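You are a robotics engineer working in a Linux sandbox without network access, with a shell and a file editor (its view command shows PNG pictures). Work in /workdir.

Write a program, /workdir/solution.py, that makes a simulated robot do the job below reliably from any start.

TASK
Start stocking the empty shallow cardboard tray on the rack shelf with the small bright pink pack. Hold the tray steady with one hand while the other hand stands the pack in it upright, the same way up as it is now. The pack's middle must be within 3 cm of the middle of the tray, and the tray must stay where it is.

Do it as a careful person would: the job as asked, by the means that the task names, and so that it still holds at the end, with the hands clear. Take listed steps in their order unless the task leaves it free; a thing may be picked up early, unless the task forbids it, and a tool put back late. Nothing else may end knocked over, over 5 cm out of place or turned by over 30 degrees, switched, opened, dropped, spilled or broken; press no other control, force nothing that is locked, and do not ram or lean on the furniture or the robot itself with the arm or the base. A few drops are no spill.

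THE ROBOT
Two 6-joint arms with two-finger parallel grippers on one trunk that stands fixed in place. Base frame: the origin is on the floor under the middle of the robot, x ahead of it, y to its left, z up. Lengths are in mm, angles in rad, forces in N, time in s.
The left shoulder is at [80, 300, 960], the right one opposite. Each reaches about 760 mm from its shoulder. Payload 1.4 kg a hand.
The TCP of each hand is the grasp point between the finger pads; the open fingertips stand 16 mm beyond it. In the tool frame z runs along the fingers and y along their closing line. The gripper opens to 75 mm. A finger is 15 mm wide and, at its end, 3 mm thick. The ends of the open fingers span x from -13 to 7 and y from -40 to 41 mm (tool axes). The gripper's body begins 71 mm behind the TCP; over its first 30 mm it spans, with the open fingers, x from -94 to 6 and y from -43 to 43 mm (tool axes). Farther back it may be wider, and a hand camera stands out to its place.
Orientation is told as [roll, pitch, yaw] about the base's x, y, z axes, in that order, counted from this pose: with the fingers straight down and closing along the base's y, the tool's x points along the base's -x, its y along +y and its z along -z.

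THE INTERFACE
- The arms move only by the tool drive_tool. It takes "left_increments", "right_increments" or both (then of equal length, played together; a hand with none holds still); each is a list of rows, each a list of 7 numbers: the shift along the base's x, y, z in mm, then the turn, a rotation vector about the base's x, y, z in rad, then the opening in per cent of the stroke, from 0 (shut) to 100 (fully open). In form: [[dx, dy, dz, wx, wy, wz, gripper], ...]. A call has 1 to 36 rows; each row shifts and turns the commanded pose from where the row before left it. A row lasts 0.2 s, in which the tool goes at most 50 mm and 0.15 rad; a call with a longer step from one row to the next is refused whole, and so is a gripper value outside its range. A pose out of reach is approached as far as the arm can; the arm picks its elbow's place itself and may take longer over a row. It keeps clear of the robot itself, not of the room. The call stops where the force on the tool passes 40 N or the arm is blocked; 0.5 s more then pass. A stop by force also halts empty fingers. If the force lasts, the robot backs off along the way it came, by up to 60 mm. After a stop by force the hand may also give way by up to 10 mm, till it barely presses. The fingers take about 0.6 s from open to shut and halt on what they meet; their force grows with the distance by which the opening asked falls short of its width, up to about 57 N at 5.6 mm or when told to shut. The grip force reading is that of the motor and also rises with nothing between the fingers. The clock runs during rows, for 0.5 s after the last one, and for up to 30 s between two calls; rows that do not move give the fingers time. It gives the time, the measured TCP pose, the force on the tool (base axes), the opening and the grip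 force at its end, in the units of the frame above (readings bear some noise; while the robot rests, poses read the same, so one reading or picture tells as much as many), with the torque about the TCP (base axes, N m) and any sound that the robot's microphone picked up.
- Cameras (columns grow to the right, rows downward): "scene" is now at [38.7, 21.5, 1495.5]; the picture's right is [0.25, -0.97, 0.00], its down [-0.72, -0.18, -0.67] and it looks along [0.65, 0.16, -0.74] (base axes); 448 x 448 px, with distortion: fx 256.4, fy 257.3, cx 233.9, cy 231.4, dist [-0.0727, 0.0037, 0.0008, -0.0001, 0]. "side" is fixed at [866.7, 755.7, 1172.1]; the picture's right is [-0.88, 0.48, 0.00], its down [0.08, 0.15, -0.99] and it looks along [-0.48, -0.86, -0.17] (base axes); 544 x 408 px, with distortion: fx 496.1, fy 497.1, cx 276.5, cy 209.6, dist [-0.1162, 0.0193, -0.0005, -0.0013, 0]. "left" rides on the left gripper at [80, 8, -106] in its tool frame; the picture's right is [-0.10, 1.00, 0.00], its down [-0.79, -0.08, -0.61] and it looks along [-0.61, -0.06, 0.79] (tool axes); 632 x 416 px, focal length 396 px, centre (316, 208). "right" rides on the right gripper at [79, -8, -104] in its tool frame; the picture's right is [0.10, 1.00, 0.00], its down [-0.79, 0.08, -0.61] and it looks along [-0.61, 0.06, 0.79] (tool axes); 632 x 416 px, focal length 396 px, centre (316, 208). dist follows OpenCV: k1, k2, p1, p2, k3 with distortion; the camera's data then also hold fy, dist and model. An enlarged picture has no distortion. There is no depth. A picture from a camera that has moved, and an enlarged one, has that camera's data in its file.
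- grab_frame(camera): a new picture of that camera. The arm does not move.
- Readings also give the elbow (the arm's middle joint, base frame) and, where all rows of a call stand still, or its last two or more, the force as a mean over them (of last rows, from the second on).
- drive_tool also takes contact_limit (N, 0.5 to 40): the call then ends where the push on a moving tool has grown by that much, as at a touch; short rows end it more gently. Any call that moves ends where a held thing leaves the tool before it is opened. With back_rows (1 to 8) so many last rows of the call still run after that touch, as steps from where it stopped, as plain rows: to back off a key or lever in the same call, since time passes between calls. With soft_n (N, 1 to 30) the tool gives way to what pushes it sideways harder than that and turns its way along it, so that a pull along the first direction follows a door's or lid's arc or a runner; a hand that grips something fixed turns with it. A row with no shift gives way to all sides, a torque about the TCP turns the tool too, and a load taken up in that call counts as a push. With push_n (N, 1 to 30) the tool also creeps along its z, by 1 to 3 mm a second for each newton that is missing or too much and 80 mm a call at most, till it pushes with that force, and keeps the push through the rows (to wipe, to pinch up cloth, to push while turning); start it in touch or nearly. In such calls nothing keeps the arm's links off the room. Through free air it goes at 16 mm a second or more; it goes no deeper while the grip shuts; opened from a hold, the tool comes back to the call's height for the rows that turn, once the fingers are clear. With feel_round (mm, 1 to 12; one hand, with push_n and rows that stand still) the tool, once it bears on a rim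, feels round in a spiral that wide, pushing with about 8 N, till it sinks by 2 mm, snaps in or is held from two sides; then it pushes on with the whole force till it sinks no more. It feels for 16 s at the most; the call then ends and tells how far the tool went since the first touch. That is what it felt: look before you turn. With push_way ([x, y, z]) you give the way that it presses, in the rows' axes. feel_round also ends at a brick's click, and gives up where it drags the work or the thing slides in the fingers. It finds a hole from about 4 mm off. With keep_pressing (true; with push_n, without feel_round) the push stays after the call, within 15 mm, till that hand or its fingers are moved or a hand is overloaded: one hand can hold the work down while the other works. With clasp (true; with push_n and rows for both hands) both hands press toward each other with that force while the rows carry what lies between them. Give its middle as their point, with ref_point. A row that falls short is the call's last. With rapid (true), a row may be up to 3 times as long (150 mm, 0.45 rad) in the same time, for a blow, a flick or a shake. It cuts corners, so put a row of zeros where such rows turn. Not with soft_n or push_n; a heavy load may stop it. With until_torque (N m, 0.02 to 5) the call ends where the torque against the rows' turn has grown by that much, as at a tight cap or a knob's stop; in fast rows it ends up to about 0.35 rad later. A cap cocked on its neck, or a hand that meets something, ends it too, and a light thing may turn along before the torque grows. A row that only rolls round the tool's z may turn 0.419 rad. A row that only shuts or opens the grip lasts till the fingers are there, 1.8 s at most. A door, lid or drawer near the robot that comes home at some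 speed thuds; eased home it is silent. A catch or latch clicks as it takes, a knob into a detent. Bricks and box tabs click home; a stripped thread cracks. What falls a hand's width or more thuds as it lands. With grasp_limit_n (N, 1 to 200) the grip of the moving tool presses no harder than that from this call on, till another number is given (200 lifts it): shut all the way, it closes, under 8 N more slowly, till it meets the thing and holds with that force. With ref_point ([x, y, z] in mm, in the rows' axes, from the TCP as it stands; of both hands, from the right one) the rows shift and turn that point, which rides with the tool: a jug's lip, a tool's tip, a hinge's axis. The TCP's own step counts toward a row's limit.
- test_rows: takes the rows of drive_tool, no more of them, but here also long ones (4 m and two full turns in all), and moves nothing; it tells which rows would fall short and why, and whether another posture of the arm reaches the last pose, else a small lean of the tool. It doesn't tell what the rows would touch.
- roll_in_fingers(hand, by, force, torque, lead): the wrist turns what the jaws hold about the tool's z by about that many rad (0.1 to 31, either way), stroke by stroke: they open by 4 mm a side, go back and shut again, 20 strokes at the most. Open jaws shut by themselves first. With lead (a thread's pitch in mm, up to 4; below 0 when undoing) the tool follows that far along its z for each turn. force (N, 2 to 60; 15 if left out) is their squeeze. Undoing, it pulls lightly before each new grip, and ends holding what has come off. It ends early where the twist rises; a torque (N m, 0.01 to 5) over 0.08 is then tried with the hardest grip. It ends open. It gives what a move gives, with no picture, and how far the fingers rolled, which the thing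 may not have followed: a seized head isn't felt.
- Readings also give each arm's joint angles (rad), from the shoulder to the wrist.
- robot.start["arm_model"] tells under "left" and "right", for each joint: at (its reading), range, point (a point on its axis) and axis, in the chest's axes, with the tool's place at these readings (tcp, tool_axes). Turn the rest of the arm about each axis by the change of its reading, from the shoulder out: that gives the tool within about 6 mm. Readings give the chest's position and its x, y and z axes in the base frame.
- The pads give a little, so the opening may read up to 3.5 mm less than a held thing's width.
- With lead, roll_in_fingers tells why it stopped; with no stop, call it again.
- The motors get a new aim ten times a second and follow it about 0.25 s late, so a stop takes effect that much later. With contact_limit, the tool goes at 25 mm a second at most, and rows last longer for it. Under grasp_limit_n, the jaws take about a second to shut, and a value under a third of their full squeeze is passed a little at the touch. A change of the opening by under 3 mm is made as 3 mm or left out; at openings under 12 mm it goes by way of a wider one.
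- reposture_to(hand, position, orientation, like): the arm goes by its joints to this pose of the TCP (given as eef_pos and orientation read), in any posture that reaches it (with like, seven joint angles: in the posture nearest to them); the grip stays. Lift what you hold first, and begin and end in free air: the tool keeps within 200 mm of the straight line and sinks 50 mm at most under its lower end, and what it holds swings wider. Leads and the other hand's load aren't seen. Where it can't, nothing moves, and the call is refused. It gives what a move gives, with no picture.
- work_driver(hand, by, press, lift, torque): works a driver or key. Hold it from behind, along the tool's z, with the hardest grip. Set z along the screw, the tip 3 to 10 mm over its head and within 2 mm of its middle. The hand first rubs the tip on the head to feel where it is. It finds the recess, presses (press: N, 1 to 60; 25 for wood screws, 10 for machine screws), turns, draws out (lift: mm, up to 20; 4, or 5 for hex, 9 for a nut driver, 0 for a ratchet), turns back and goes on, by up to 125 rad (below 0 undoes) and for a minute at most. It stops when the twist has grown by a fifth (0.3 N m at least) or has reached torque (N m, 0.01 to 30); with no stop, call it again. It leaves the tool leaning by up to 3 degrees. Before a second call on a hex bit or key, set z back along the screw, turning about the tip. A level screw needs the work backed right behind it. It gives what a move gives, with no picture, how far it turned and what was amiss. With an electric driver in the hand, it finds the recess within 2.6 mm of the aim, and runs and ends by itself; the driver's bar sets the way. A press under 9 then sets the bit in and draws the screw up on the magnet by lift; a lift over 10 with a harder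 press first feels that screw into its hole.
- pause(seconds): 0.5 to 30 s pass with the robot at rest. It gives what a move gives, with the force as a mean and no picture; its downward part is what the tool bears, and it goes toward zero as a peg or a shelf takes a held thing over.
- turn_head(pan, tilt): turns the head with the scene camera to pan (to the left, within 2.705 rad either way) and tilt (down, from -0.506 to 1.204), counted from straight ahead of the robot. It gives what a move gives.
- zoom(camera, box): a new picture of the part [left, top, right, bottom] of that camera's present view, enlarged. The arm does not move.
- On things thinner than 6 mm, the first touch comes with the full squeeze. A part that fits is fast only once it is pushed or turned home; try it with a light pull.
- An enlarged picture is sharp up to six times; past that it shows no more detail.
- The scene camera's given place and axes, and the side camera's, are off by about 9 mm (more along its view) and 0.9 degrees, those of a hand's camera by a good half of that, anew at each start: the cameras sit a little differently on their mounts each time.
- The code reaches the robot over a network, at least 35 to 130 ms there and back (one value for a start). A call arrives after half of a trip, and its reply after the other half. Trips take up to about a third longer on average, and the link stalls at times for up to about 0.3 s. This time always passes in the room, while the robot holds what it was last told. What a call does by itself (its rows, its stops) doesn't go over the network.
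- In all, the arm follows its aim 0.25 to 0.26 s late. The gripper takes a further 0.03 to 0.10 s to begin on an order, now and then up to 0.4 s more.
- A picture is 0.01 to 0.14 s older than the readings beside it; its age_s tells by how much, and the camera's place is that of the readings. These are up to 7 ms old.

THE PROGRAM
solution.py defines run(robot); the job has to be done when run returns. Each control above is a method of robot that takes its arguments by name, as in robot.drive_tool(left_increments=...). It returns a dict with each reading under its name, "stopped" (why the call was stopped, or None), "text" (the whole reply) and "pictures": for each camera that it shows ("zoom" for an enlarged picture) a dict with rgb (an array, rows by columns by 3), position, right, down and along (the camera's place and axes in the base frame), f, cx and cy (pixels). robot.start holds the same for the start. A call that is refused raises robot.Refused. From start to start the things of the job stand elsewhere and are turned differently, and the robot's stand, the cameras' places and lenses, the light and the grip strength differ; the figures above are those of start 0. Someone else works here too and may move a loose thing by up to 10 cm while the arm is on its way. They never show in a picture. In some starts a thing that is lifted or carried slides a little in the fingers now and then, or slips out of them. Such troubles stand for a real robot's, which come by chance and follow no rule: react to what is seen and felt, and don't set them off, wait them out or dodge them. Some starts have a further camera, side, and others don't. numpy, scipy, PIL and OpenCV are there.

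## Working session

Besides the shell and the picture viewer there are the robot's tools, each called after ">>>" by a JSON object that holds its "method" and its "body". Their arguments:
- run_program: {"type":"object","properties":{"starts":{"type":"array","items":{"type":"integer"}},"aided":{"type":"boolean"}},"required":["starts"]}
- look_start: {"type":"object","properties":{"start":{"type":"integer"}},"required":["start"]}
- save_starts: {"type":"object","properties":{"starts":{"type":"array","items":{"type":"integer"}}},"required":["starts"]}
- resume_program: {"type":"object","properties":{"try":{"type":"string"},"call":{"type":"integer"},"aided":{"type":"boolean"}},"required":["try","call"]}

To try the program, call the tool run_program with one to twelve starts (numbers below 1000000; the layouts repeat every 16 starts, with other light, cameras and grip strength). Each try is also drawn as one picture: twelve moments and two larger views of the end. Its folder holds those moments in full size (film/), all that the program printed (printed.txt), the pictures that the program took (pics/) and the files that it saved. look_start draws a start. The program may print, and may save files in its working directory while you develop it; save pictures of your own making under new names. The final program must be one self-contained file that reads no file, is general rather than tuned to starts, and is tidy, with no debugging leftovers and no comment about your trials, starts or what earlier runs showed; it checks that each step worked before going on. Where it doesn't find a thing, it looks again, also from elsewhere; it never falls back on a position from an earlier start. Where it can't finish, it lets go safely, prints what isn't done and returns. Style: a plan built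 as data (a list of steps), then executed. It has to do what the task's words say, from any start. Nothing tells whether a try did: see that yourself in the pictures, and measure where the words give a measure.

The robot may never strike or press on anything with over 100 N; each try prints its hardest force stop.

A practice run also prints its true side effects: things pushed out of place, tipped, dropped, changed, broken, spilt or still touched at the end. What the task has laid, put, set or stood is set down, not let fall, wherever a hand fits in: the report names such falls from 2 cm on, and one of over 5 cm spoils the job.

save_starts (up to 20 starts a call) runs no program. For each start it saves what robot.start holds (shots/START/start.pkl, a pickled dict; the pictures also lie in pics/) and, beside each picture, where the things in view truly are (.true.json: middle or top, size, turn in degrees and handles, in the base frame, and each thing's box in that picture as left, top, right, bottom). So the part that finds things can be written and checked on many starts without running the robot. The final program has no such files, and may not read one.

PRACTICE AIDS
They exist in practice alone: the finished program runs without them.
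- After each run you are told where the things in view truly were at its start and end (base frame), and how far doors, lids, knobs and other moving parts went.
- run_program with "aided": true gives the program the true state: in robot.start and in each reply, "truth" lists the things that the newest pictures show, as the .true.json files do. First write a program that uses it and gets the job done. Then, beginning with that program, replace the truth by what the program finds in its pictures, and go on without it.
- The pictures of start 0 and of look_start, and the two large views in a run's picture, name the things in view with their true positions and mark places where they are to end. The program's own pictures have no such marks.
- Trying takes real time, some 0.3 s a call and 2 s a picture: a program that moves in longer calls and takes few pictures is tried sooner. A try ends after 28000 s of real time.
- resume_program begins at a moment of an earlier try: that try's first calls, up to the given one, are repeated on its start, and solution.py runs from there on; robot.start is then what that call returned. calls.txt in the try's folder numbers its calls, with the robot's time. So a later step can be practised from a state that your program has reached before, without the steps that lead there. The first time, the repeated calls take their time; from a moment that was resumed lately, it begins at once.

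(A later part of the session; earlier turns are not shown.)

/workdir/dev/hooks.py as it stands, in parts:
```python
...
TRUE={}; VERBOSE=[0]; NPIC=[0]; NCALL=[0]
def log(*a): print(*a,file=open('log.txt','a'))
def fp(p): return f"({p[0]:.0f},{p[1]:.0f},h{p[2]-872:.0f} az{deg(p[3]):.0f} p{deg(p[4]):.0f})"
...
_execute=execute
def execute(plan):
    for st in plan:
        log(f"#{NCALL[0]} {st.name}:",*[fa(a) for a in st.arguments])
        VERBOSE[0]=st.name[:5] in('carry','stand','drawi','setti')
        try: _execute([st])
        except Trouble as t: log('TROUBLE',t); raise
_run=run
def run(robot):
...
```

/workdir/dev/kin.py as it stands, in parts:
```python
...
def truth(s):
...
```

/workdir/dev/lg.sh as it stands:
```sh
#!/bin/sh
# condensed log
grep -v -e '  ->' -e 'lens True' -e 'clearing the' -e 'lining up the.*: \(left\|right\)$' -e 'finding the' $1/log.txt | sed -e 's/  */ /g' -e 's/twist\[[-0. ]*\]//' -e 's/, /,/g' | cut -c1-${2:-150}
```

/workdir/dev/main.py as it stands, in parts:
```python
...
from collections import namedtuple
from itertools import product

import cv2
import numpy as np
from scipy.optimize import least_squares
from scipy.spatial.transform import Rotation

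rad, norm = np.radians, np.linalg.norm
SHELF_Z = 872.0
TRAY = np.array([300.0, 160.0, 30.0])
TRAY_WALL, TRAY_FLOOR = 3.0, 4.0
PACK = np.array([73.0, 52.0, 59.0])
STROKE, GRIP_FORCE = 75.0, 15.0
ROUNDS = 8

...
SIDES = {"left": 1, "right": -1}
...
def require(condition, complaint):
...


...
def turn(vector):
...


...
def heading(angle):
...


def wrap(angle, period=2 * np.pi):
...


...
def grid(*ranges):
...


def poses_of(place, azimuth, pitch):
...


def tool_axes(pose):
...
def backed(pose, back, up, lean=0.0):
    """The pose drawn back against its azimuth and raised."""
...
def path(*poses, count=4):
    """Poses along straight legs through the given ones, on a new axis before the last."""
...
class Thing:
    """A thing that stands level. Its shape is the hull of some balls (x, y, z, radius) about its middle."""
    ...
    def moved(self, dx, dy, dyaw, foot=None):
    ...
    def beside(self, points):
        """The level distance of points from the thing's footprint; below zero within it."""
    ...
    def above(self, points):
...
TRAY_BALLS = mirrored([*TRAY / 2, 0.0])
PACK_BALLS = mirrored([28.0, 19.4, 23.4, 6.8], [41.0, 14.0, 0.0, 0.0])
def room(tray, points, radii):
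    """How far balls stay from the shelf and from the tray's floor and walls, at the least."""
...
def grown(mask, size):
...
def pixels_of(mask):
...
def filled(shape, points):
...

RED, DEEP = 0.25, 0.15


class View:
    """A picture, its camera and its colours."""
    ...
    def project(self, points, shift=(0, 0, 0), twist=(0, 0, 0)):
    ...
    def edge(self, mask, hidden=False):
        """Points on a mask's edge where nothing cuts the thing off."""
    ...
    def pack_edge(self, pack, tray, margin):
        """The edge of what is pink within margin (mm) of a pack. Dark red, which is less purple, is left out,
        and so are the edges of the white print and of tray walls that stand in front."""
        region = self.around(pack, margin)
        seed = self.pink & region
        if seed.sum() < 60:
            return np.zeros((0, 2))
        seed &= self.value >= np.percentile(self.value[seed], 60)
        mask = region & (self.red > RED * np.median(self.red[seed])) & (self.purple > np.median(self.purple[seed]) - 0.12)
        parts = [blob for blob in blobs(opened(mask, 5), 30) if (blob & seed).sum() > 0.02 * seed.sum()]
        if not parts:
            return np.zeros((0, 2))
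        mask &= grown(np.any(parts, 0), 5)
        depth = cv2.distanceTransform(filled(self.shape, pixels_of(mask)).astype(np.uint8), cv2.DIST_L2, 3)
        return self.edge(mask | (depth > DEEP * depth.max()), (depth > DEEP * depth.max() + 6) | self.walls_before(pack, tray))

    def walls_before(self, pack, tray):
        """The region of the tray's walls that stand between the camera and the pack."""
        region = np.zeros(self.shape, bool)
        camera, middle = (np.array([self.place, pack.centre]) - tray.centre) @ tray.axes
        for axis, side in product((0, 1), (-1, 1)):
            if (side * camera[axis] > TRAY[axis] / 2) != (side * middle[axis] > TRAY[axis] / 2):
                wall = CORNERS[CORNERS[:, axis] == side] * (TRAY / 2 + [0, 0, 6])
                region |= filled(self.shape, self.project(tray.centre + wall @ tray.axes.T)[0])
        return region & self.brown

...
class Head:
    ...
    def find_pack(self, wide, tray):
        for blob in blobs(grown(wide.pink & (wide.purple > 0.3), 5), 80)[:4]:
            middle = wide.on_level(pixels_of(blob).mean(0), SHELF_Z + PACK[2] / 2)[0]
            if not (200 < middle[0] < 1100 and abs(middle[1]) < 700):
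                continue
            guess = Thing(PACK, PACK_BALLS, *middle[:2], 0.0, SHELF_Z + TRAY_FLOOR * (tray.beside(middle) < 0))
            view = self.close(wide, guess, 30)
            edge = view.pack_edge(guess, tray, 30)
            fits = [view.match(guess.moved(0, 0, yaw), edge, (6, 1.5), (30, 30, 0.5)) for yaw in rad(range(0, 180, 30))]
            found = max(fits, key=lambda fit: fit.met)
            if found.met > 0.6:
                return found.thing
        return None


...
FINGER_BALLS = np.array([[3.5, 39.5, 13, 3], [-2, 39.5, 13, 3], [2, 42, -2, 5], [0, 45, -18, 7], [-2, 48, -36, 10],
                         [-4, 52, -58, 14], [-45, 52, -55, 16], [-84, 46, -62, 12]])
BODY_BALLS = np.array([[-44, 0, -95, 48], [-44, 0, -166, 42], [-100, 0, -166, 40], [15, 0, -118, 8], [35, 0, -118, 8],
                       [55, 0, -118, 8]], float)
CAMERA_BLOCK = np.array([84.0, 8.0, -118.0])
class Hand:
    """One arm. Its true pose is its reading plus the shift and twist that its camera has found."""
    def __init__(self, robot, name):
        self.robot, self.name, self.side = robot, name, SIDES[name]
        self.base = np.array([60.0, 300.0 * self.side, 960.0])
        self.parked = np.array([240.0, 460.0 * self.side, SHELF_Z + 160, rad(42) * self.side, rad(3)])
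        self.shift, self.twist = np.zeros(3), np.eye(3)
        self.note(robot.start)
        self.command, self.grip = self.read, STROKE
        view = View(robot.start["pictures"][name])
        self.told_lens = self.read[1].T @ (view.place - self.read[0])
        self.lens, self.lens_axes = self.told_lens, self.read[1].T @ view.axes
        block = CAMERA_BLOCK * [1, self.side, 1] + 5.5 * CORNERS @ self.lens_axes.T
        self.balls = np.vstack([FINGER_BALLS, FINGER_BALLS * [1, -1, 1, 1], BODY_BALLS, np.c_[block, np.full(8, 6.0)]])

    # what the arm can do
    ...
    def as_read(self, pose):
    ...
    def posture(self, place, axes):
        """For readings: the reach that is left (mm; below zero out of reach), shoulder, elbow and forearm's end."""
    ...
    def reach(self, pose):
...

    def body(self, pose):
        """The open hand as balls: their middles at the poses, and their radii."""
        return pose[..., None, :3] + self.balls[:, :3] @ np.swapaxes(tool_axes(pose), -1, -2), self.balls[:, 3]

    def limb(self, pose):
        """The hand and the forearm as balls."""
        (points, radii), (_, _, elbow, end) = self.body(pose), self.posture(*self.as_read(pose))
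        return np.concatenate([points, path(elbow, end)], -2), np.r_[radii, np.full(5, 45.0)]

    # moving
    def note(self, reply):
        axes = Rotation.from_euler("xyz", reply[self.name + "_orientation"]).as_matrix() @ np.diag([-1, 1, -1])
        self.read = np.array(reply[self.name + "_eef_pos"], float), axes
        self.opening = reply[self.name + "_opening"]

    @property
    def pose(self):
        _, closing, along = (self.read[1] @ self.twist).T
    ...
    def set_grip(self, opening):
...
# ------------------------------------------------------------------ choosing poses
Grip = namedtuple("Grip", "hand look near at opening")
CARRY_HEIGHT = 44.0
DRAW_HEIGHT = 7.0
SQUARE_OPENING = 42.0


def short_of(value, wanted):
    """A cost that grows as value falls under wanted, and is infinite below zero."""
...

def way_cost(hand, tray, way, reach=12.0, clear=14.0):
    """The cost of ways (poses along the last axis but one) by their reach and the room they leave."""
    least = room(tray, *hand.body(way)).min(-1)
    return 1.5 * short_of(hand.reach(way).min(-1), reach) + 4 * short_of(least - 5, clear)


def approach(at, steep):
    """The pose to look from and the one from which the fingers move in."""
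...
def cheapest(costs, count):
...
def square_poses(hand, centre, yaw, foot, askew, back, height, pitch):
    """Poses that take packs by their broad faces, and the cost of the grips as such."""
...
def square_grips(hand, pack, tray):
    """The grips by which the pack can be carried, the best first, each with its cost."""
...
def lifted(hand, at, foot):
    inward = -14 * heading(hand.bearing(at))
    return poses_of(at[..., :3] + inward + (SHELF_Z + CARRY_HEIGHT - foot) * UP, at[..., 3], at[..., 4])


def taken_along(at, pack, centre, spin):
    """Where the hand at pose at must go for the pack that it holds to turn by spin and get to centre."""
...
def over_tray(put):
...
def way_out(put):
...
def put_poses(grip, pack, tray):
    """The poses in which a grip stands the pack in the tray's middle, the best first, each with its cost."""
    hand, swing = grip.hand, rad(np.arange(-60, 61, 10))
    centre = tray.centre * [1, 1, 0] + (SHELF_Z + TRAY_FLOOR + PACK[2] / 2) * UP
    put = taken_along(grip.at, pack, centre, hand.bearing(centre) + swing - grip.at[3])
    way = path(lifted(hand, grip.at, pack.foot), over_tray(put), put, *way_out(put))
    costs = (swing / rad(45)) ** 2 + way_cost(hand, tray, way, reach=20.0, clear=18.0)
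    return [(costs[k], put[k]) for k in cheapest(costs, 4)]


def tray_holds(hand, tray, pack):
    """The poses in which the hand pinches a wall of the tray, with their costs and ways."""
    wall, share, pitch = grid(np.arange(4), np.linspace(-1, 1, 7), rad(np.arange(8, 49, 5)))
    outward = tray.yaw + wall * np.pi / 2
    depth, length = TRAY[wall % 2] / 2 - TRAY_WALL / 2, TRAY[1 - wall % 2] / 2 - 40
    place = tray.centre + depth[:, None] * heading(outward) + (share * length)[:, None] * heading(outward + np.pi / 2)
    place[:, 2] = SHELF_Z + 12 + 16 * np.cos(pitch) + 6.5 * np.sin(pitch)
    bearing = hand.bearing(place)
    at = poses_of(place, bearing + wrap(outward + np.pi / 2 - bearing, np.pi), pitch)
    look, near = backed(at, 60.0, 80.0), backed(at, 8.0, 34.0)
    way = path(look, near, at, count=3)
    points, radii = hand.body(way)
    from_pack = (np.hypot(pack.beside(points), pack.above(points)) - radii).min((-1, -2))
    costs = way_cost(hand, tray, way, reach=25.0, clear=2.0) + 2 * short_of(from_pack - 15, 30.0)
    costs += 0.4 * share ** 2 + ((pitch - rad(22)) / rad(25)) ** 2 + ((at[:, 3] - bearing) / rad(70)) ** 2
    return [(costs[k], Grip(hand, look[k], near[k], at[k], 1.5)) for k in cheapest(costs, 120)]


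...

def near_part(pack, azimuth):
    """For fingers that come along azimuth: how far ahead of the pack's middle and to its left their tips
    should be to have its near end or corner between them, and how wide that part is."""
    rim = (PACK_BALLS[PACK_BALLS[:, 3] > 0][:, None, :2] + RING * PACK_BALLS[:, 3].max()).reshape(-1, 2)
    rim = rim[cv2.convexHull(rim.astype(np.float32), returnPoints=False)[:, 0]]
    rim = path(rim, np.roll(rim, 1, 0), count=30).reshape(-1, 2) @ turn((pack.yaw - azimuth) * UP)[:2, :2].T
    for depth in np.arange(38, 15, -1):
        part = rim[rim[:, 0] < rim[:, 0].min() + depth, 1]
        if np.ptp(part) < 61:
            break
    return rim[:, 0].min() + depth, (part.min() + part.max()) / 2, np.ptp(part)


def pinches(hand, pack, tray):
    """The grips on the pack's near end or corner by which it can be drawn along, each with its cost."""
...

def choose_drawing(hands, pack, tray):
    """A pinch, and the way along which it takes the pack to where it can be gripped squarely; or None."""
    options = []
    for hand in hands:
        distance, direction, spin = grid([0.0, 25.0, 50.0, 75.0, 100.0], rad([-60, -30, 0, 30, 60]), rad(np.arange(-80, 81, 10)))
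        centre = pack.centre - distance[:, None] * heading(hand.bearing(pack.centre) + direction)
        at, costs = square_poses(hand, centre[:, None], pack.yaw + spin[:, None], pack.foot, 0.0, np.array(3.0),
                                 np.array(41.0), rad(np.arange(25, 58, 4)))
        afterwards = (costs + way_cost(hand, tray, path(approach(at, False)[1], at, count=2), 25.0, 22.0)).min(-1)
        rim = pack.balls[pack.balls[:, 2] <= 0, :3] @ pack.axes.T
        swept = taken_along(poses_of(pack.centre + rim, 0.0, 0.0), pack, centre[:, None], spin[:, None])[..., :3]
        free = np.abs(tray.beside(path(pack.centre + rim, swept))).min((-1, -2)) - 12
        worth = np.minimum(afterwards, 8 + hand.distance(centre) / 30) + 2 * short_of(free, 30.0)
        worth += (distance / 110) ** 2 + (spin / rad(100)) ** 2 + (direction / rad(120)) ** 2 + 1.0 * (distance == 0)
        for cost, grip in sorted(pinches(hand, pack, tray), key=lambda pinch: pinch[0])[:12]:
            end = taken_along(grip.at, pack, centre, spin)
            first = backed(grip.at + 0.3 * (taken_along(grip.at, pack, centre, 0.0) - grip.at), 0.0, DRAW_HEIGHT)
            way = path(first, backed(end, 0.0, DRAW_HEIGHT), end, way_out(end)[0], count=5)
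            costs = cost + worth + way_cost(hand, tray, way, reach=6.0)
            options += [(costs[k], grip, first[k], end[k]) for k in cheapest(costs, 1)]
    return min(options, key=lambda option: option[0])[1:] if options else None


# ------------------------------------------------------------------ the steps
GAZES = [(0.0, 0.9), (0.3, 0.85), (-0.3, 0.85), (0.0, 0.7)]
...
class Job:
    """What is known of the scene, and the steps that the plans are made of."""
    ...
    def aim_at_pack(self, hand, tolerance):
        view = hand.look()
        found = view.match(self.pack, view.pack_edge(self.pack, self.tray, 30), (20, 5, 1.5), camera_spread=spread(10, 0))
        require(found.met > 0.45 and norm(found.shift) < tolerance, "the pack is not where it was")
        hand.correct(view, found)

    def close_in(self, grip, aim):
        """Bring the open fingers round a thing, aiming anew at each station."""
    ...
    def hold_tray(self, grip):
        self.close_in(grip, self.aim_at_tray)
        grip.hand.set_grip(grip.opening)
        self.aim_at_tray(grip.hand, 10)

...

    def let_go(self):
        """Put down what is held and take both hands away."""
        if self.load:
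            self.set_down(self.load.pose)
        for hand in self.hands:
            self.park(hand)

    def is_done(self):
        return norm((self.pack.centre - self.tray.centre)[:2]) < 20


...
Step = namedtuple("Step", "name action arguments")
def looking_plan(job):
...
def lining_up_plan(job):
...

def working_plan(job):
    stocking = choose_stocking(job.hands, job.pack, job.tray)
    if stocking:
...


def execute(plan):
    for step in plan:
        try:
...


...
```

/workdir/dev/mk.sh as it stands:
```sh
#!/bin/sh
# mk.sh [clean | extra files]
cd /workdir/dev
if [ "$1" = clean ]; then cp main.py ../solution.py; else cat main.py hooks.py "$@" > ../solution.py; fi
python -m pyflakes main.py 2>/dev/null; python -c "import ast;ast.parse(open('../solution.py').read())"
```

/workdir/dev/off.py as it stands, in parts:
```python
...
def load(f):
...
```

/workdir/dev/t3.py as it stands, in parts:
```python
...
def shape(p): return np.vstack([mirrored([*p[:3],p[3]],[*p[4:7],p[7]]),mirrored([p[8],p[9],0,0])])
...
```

View /workdir/dev/m.png

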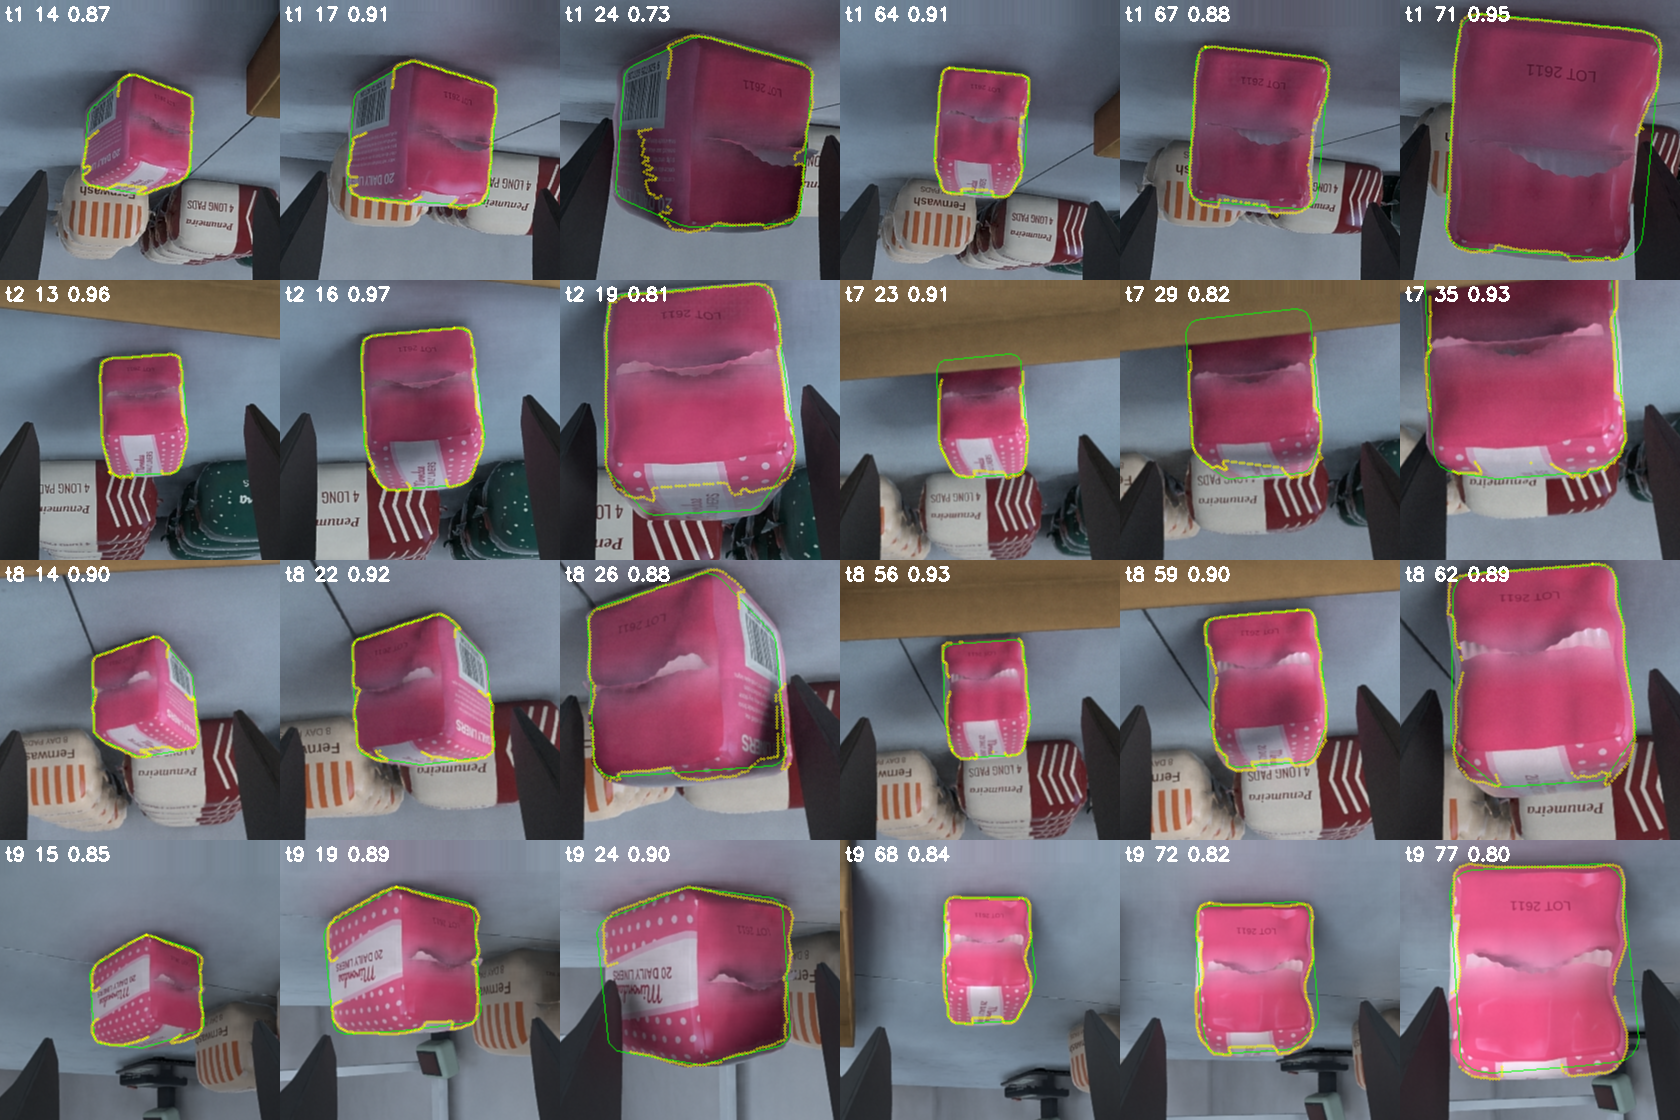

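```bash
cd /workdir/dev && python t7.py 019 "[(.18,.05),(.18,.08)]"; cp main.py main_b.py; python - <<'EOF'
s=open('main.py').read()
a=s.index("        depth = cv2.distanceTransform"); b=s.index("    def walls_before")
s=s[:a]+'''        return self.edge(filled(self.shape, pixels_of(mask)), ~grown(mask, int(DEEP)) | self.walls_before(pack, tray))

'''+s[b:]
open('main.py','w').write(s)
EOF
python t7.py 019 "[(.18,19),(.18,25),(.25,21),(.12,21)]"
```

```text
(0.18, 0.05) 12 mean [[2.2, 0.1, -0.9], [0.7, 1.0, 0.4]] rms [[4.0, 2.4, 1.9], [1.4, 1.8, 1.1]] met [0.85 0.91 0.97]
(0.18, 0.08) 12 mean [[1.9, 0.7, -0.5], [0.9, 0.6, 0.2]] rms [[3.2, 2.6, 1.8], [1.9, 1.8, 1.5]] met [0.82 0.89 0.97]
(0.18, 19) 12 mean [[1.8, 0.2, -0.4], [0.3, 0.9, 0.4]] rms [[3.5, 2.1, 1.8], [1.4, 1.9, 1.1]] met [0.83 0.91 0.97]
(0.18, 25) 12 mean [[1.8, 0.2, -0.4], [0.4, 0.9, 0.5]] rms [[3.6, 2.2, 1.7], [1.5, 2.0, 1.2]] met [0.84 0.91 0.97]
(0.25, 21) 12 mean [[2.5, 0.3, -1.0], [1.0, 0.9, 0.3]] rms [[3.9, 2.2, 2.0], [1.8, 2.1, 1.3]] met [0.82 0.91 0.97]
(0.12, 21) 12 mean [[1.5, 0.3, 0.0], [0.3, 0.7, 0.7]] rms [[3.3, 2.2, 1.8], [1.6, 1.6, 1.3]] met [0.87 0.91 0.98]
```

```bash
cd /workdir/dev && sed -i 's/~grown(mask, int(DEEP))/~grown(mask, 21)/; s/self.red > RED \*/self.red > 0.18 */' main.py && python - <<'EOF'
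s=open('main.py').read().replace("RED, DEEP = 0.25, 0.15\n\n\n",""); open('main.py','w').write(s)
from off import *
import glob
ims=[]
for s in range(16):
    p=load(f'../shots/{s}/pics/000_scene.png'); v=View(p)
    X,Y=np.meshgrid(np.arange(1200,100,-6.),np.arange(1000,-1000,-6.),indexing='ij')
    px=v.project(np.stack([X,Y,X*0+872],-1))[0].astype(np.float32)
    im=cv2.remap(p['rgb'],px[...,0],px[...,1],cv2.INTER_LINEAR); im=(255*(im/255)**.7).astype(np.uint8)
    for y in (-600,-300,0,300,600): im[::3,int((1000-y)/6)]=(255,255,0)
    for x in (300,600): im[int((1200-x)/6),::3]=(255,255,0)
    cv2.putText(im,str(s),(5,20),0,.6,(255,0,0),2); ims.append(im)
cv2.imwrite('m.png',np.vstack([np.hstack(ims[i:i+4]) for i in range(0,16,4)])[...,::-1])
EOF
```

```text
(no output)
```

View /workdir/dev/m.png

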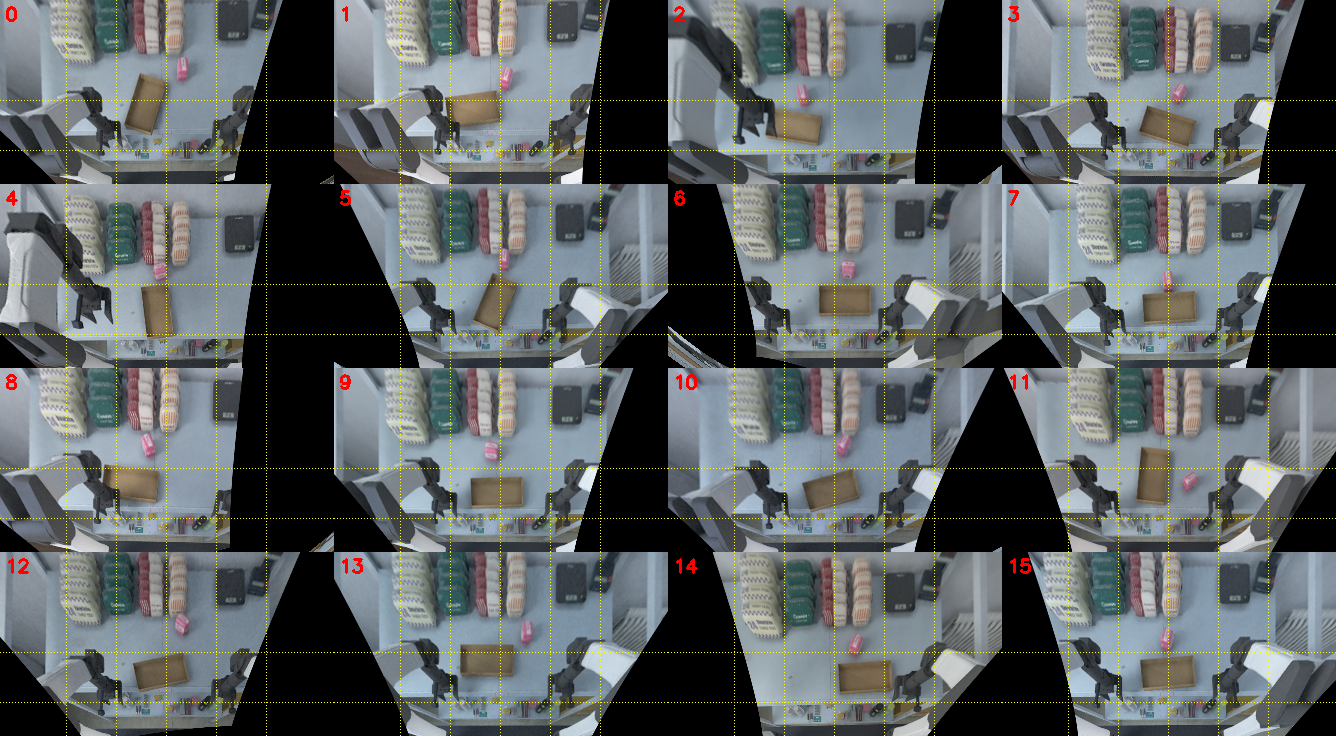

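```bash
cd /workdir && python - <<'EOF'
s=open('dev/main.py').read()
def rep(a,b,n=1):
    global s
    assert s.count(a)>=1,a
    s=s.replace(a,b)
rep("np.array([240.0, 460.0 * self.side, SHELF_Z + 160, rad(42) * self.side, rad(3)])","np.array([245.0, 450.0 * self.side, SHELF_Z + 140, rad(39) * self.side, rad(18)])")
rep('''BODY_BALLS = np.array([[-44, 0, -95, 48], [-44, 0, -166, 42], [-100, 0, -166, 40], [15, 0, -118, 8], [35, 0, -118, 8],
                       [55, 0, -118, 8]], float)''','''BODY_BALLS = np.array([[-44, 0, -95, 46], [-44, 0, -166, 42], [-100, 0, -166, 40], [15, 0, -118, 8], [35, 0, -118, 8],
                       [55, 0, -118, 8], *([x, y, -80, 12] for x in (-4, -84) for y in (-33, 33))], float)''')
rep('''        self.balls = np.vstack([FINGER_BALLS, FINGER_BALLS * [1, -1, 1, 1], BODY_BALLS, np.c_[block, np.full(8, 6.0)]])
''','''        self.balls = np.vstack([BODY_BALLS, np.c_[block, np.full(8, 6.0)]])
''')
a=s.index("    def body(self, pose)"); b=s.index("    # moving")
s=s[:a]+'''    def body(self, pose, opening=STROKE):
        """The hand as balls: their middles at the poses, and their radii."""
        finger = FINGER_BALLS - [0, (STROKE - opening) / 2, 0, 0]
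        balls = np.vstack([finger, finger * [1, -1, 1, 1], self.balls])
        return pose[..., None, :3] + balls[:, :3] @ np.swapaxes(tool_axes(pose), -1, -2), balls[:, 3]

    def limb(self, pose, opening=STROKE):
        """The hand and the forearm as balls."""
        (points, radii), (_, _, elbow, end) = self.body(pose, opening), self.posture(*self.as_read(pose))
        return np.concatenate([points, path(elbow, end)], -2), np.r_[radii, np.full(5, 45.0)]

'''+s[b:]
a=s.index("def tray_holds("); b=s.index("def near_part(")
s=s[:a]+'''def tray_holds(hand, tray):
    """The poses in which the hand pinches a wall of the tray, the best first, each with its cost."""
    wall, share, pitch = grid(np.arange(4), np.linspace(-1, 1, 7), rad(np.arange(8, 49, 5)))
    outward = tray.yaw + wall * np.pi / 2
    depth, length = TRAY[wall % 2] / 2 - TRAY_WALL / 2, TRAY[1 - wall % 2] / 2 - 30
    place = tray.centre + depth[:, None] * heading(outward) + (share * length)[:, None] * heading(outward + np.pi / 2)
    place[:, 2] = SHELF_Z + 12 + 16 * np.cos(pitch) + 6.5 * np.sin(pitch)
    bearing = hand.bearing(place)
    at = poses_of(place, bearing + wrap(outward + np.pi / 2 - bearing, np.pi), pitch)
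    look, near = backed(at, 60.0, 85.0, -np.maximum(pitch - rad(28), 0)), backed(at, 8.0, 36.0)
    costs = way_cost(hand, tray, path(look, near, at, count=3), 25.0, 2.0, WALL_OPENING)
    costs += 0.4 * share ** 2 + ((pitch - rad(22)) / rad(20)) ** 2 + ((at[:, 3] - bearing) / rad(70)) ** 2
    return [(costs[k], Grip(hand, look[k], near[k], at[k], 1.5)) for k in cheapest(costs, 80)]


def hold_costs(holds, pack, grip, put):
    """What the holds cost with the room that they leave for the pack and for the arm that carries it."""
    other, poses = holds[0][1].hand, np.array([(hold.look, hold.near, hold.at) for _, hold in holds])
    points, radii = other.body(poses, WALL_OPENING)
    from_pack = (np.hypot(pack.beside(points), pack.above(points)) - radii).min((-1, -2))
    hand = grip.hand
    way = np.vstack([path(hand.parked, grip.look, grip.at, count=3),
                     path(lifted(hand, grip.at, pack.foot), over_tray(put), put, way_out(put)[1], hand.parked, count=3)])
    (ours, our_radii), (theirs, their_radii) = other.limb(poses[:, 2], TRAY_WALL), hand.limb(way)
    gaps = cdist(ours.reshape(-1, 3), theirs.reshape(-1, 3)).reshape(*ours.shape[:2], *theirs.shape[:2])
    apart = ((gaps - their_radii).min((-1, -2)) - our_radii).min(-1)
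    return np.array([cost for cost, _ in holds]) + 2 * short_of(from_pack - 12, 30.0) + 4 * short_of(apart - 12, 45.0)


def choose_stocking(hands, pack, tray):
    """The grip, the pose in the tray and the hold of the tray that go together best, or None."""
    options = []
    for hand, other in (hands, hands[::-1]):
        grips = {}
        for cost, grip in square_grips(hand, pack, tray):
            grips.setdefault(grip.at[4], (cost, grip))
        carries = [(grip_cost + cost, grip, put) for grip_cost, grip in grips.values()
                   for cost, put in put_poses(grip, pack, tray)]
        holds = tray_holds(other, tray) if carries else []
        for carry_cost, grip, put in sorted(carries, key=first)[:16] if holds else []:
            costs = carry_cost + hold_costs(holds, pack, grip, put)
            options += [Stocking(costs[k], grip, put, holds[k][1]) for k in cheapest(costs, 1)]
    return min(options, key=first, default=None)


'''+s[b:]
a=s.index("def choose_drawing("); b=s.index("# ------------------------------------------------------------------ the steps")
s=s[:a]+'''def drawings(hand, pack, tray):
    """The ways in which the hand can pinch the pack and take it nearer, the most promising first."""
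    distance, direction, spin = grid([0.0, 25.0, 50.0, 75.0, 100.0], rad([-75, -50, -25, 0, 25, 50, 75]),
                                     rad(np.arange(-80, 81, 10)))
    centre = pack.centre - distance[:, None] * heading(hand.bearing(pack.centre) + direction)
    at, costs = square_poses(hand, centre[:, None], pack.yaw + spin[:, None], pack.foot, 0.0, np.array(3.0),
                             np.array(41.0), rad(np.arange(25, 58, 4)))
    promise = (costs + way_cost(hand, tray, path(approach(at, False)[1], at, count=2), 25.0, 22.0)).min(-1)
    promise = np.minimum(promise, 8 + hand.distance(centre) / 30)
    rim = pack.centre + pack.balls[pack.balls[:, 2] <= 0, :3] @ pack.axes.T
    swept = taken_along(poses_of(rim, 0.0, 0.0), pack, centre[:, None], spin[:, None])[..., :3]
    free = np.abs(tray.beside(path(rim, swept)[..., 1:, :])).min((-1, -2)) - 12
    effort = (distance / 110) ** 2 + (spin / rad(100)) ** 2 + (direction / rad(120)) ** 2 + 1.0 * (distance == 0)
    effort += 2 * short_of(free, 30.0) + short_of(pack.centre[0] - centre[:, 0] + 1, 1.0)
    grips = sorted(pinches(hand, pack, tray), key=first)[:12]
    if not grips:
        return []
    at = np.array([grip.at for _, grip in grips])[:, None]
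    end = taken_along(at, pack, centre, spin)
    begin = backed(at + 0.3 * (taken_along(at, pack, centre, 0 * spin) - at), 0.0, DRAW_HEIGHT)
    ways = path(begin, backed(end, 0.0, DRAW_HEIGHT), end, way_out(end)[0], count=3)
    costs = effort + [cost + way_cost(hand, tray, way, reach=6.0) for (cost, _), way in zip(grips, ways)]
    return [Drawing(costs[g, k], promise[k], grips[g][1], begin[g, k], end[g, k],
                    pack.moved(*(centre[k] - pack.centre)[:2], spin[k]))
            for k in cheapest(costs.min(0) + promise, 150) for g in [costs[:, k].argmin()]]


def choose_drawing(hands, pack, tray):
    """The drawing that costs least together with the stocking that can follow it, or None."""
    options = []
    for hand in hands:
        tried = []
        for drawing in drawings(hand, pack, tray):
            if len(tried) < 8 and all(norm(drawing.pack.centre - centre) > 30 for centre in tried):
                tried.append(drawing.pack.centre)
                stocking = choose_stocking(hands, drawing.pack, tray)
                options.append(drawing._replace(cost=drawing.cost + (stocking.cost if stocking else 20 + drawing.promise)))
    return min(options, key=first, default=None)


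'''+s[b:]
rep('''Grip = namedtuple("Grip", "hand look near at opening")
''','''Grip = namedtuple("Grip", "hand look near at opening")
Stocking = namedtuple("Stocking", "cost grip put hold")
Drawing = namedtuple("Drawing", "cost promise grip begin end pack")
first = itemgetter(0)
''')
rep("SQUARE_OPENING = 42.0\n","SQUARE_OPENING = 42.0\nWALL_OPENING = 44.0\n")
rep("from itertools import product\n","from itertools import product\nfrom operator import itemgetter\n")
rep("from scipy.spatial.transform","from scipy.spatial.distance import cdist\nfrom scipy.spatial.transform")
rep("def way_cost(hand, tray, way, reach=12.0, clear=14.0):","def way_cost(hand, tray, way, reach=12.0, clear=14.0, opening=STROKE):")
rep("room(tray, *hand.body(way))","room(tray, *hand.body(way, opening))")
rep("for k in cheapest(costs, 4)]","for k in cheapest(costs, 5)]")
a=s.index("def working_plan("); b=s.index("def execute(")
s=s[:a]+'''def stocking_plan(job, stocking):
    _, grip, put, hold = stocking
    return [Step("holding the tray", job.hold_tray, [hold]),
            Step("taking the pack", job.take_pack, [grip]),
            Step("carrying the pack", job.carry, [lifted(grip.hand, grip.at, job.pack.foot), over_tray(put)]),
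            Step("standing the pack in the tray", job.set_down, [put]),
            Step("clearing the hand", job.park, [grip.hand]),
            Step("letting go of the tray", job.park, [hold.hand])]


def drawing_plan(job, drawing):
    return [Step("pinching the pack", job.take_pack, [drawing.grip]),
            Step("drawing the pack nearer", job.carry, [drawing.begin, backed(drawing.end, 0.0, DRAW_HEIGHT)]),
            Step("setting the pack down", job.set_down, [drawing.end])]


def working_plan(job):
    stocking = choose_stocking(job.hands, job.pack, job.tray)
    drawing = None if stocking and stocking.cost < 7 else choose_drawing(job.hands, job.pack, job.tray)
    require(stocking or drawing, "neither hand can get hold of the pack")
    if drawing and (not stocking or drawing.cost + 2 < stocking.cost):
        return drawing_plan(job, drawing)
    return stocking_plan(job, stocking)


'''+s[b:]
rep('''        self.close_in(grip, self.aim_at_tray)
''','''        grip.hand.set_grip(WALL_OPENING)
        self.close_in(grip, self.aim_at_tray)
''')
open('dev/main.py','w').write(s)
EOF
cd dev; cat > plantest.py <<'EOF'
import os; os.environ['OMP_NUM_THREADS']=os.environ['OPENBLAS_NUM_THREADS']='1'
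import sys, time, pickle, kin
from main import *
deg=np.degrees
def f(p): return f"({p[0]:.0f},{p[1]:.0f},h{p[2]-872:.0f} a{deg(p[3]):.0f} p{deg(p[4]):.0f})"
class Rb: start=pickle.load(open('../shots/0/start.pkl','rb'))
hands=[Hand(Rb,n) for n in SIDES]
def solve(pack,tray,tag):
    out=tag; t0=time.time()
    for k in range(4):
        c=choose_stocking(hands,pack,tray)
        d=None if c and c.cost<7 else choose_drawing(hands,pack,tray)
        if not (c or d): return None,out+' STUCK'
        if not(d and (not c or d.cost+2<c.cost)):
            _,g,put,hold=c; h=g.hand
            out+=f" GRIP{c.cost:.1f} {h.name[0]}{f(g.at)} m{deg(wrap(g.at[3]-pack.yaw,np.pi)):.0f} r{h.reach(g.at):.0f} c{room(tray,*h.body(path(g.near,g.at))).min():.0f} put a{deg(put[3]):.0f} c{room(tray,*h.body(put)):.0f} HOLD{f(hold.at)} [{time.time()-t0:.0f}s]"
            return k,out
        g=d.grip; h=g.hand
        out+=f" PINCH{d.cost:.1f} {h.name[0]}{f(g.at)} m{deg(wrap(g.at[3]-pack.yaw,np.pi)):.0f} r{h.reach(g.at):.0f} c{room(tray,*h.body(path(g.near,g.at))).min():.0f} by{(d.pack.centre-pack.centre)[:2].round()} s{deg(d.pack.yaw-pack.yaw):.0f}"
        pack=d.pack
    return None,out+' LOOP'
def layout(s):
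    t=kin.truth(s); a=t['cardboard tray']; b=t['liner pack']
    return Thing(PACK,PACK_BALLS,*b['centre'][:2],rad(b['yaw'])),Thing(TRAY,TRAY_BALLS,*a['centre'][:2],rad(a['yaw']))
def job(s): return solve(*layout(s),f'{s:2d}')[1]
if __name__=='__main__':
    h=hands[0]
    for tw in (-6,0,6):
        h.twist=turn([0,rad(tw),0]); print(h.reach(h.parked).round(),end=' ')
    h.twist=np.eye(3); print()
    from multiprocessing import Pool
    for r in Pool(2).map(job,range(16),1): print(r)
EOF
time python plantest.py
```

```text
43.0 62.0 80.0 
 0 GRIP3.6 r(712,-93,h40 a8 p56) m7 r7 c24 put a61 c27 HOLD(598,178,h29 a-18 p28) [0s]
 1 PINCH2.2 r(649,-12,h40 a5 p52) m26 r10 c20 by[-45. -21.] s40 GRIP1.0 r(624,-38,h40 a19 p56) m0 r68 c24 put a36 c27 HOLD(497,324,h29 a7 p23) [5s]
 2 GRIP5.8 l(593,172,h40 a5 p30) m0 r27 c24 put a-11 c24 HOLD(334,125,h28 a80 p48) [0s]
 3 GRIP2.3 l(620,-44,h40 a-36 p50) m0 r12 c18 put a-47 c26 HOLD(400,-129,h29 a-17 p23) [0s]
 4 PINCH5.2 r(658,12,h40 a54 p58) m-44 r7 c19 by[-19. -98.] s-60 GRIP1.2 r(648,-62,h40 a38 p48) m0 r21 c26 put a63 c26 HOLD(552,149,h29 a6 p23) [4s]
 5 PINCH6.0 r(688,-52,h40 a37 p56) m46 r12 c16 by[-24. -71.] s20 GRIP2.2 r(690,-111,h40 a11 p52) m0 r18 c26 put a57 c26 HOLD(401,139,h29 a-24 p38) [4s]
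 6 PINCH1.7 r(642,-105,h40 a50 p46) m-32 r15 c19 by[ -8. -24.] s-50 GRIP0.5 r(642,-104,h40 a32 p44) m0 r25 c25 put a39 c25 HOLD(504,88,h29 a-0 p18) [4s]
 7 GRIP0.8 l(590,15,h40 a2 p44) m0 r22 c24 put a-37 c25 HOLD(462,-141,h29 a3 p23) [1s]
 8 PINCH2.9 l(647,100,h40 a-3 p42) m-25 r10 c25 by[-19.  46.] s-30 GRIP2.1 l(648,152,h40 a-8 p42) m0 r27 c25 put a-23 c25 HOLD(408,59,h29 a-6 p33) [6s]
 9 PINCH3.7 l(661,79,h40 a-62 p58) m41 r11 c19 by[-68.  73.] s40 GRIP0.4 l(598,127,h40 a-63 p42) m0 r27 c25 put a-46 c25 HOLD(465,-127,h29 a2 p18) [9s]
10 PINCH2.6 r(666,-55,h40 a6 p50) m41 r10 c26 by[-47. -18.] s30 GRIP0.8 r(644,-77,h40 a-5 p48) m0 r20 c26 put a49 c26 HOLD(427,159,h29 a16 p23) [8s]
11 GRIP4.3 r(487,-141,h40 a-43 p42) m14 r88 c25 put a48 c25 HOLD(419,157,h29 a-6 p38) [1s]
12 PINCH3.6 r(731,-107,h45 a17 p60) m-29 r8 c19 by[-72. -21.] s-10 GRIP0.9 r(680,-116,h40 a36 p52) m0 r21 c26 put a38 c26 HOLD(470,180,h29 a12 p23) [4s]
13 GRIP0.4 r(661,-133,h40 a1 p46) m0 r24 c25 put a40 c25 HOLD(528,236,h29 a-1 p23) [0s]
14 GRIP2.9 l(592,-124,h40 a-22 p56) m7 r6 c16 put a-32 c23 HOLD(430,-323,h29 a2 p23) [1s]
15 GRIP0.5 l(620,1,h40 a-22 p48) m0 r25 c26 put a-38 c23 HOLD(463,-151,h29 a5 p23) [1s]
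real	0m24.370s
user	0m43.024s
sys	0m4.396s
```

```bash
cd /workdir
python - <<'EOF'
s=open('dev/main.py').read()
def rep(a,b,n=1):
    global s
    assert s.count(a)>=1,a
    s=s.replace(a,b)
rep("    inward = -14 * heading(hand.bearing(at))\n","    inward = np.clip(hand.reach(at) - 20, -12, 0)[..., None] * heading(hand.bearing(at))\n")
rep("if found.met > 0.6:\n                    hand.correct","if found.met > 0.65 and norm(hand.shift + found.shift) < 50 and norm(found.twist) < rad(12):\n                    hand.correct")
rep("found.met > 0.45","found.met > 0.6")
a=s.index("    def let_go("); b=s.index("    def is_done")
s=s[:a]+s[b:]
a=s.index("def execute(")
s=s[:a]+'''def letting_go_plan(job):
    putting_back = [Step("putting the pack back", job.set_down, [job.load.pose])] if job.load else []
    return putting_back + [Step(f"clearing the {hand.name} hand", job.park, [hand]) for hand in job.hands]


def execute(plan):
    """Do the steps in their order. The first that fails is reported and ends the plan."""
    for step in plan:
        try:
            step.action(*step.arguments)
        except Trouble as trouble:
            print(f"Trouble in {step.name}: {trouble}.")
            return False
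    return True


def run(robot):
    job = Job(robot)
    for rounds_left in reversed(range(ROUNDS + 1)):
        if execute(looking_plan(job)):
            if job.is_done():
                print("Done: the pack stands in the middle of the tray.")
                return
            if rounds_left and execute(lining_up_plan(job)):
                execute(working_plan(job))
        for step in letting_go_plan(job):
            execute([step])
    print("Not done: the pack does not stand in the middle of the tray.")
'''
rep('''    require(stocking or drawing, "neither hand can get hold of the pack")
''','')
rep("    return stocking_plan(job, stocking)\n","    return stocking_plan(job, stocking) if stocking else []\n")
open('dev/main.py','w').write(s)
s=open('dev/hooks.py').read()
s=s.replace('''        try: _execute([st])
        except Trouble as t: log('TROUBLE',t); raise
''','''        if not _execute([st]): return False
    return True
_print=print
def print(*a,**k):
    _print(*a,**k)
    if not k: log('PRINT',*a)
''')
s=s.replace("def log(*a): print(","def log(*a): _print(")
open('dev/hooks.py','w').write(s)
EOF
dev/mk.sh; sed -i 's/^ROUNDS = 8/ROUNDS = 5/' solution.py
```

```text
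(no output)
```

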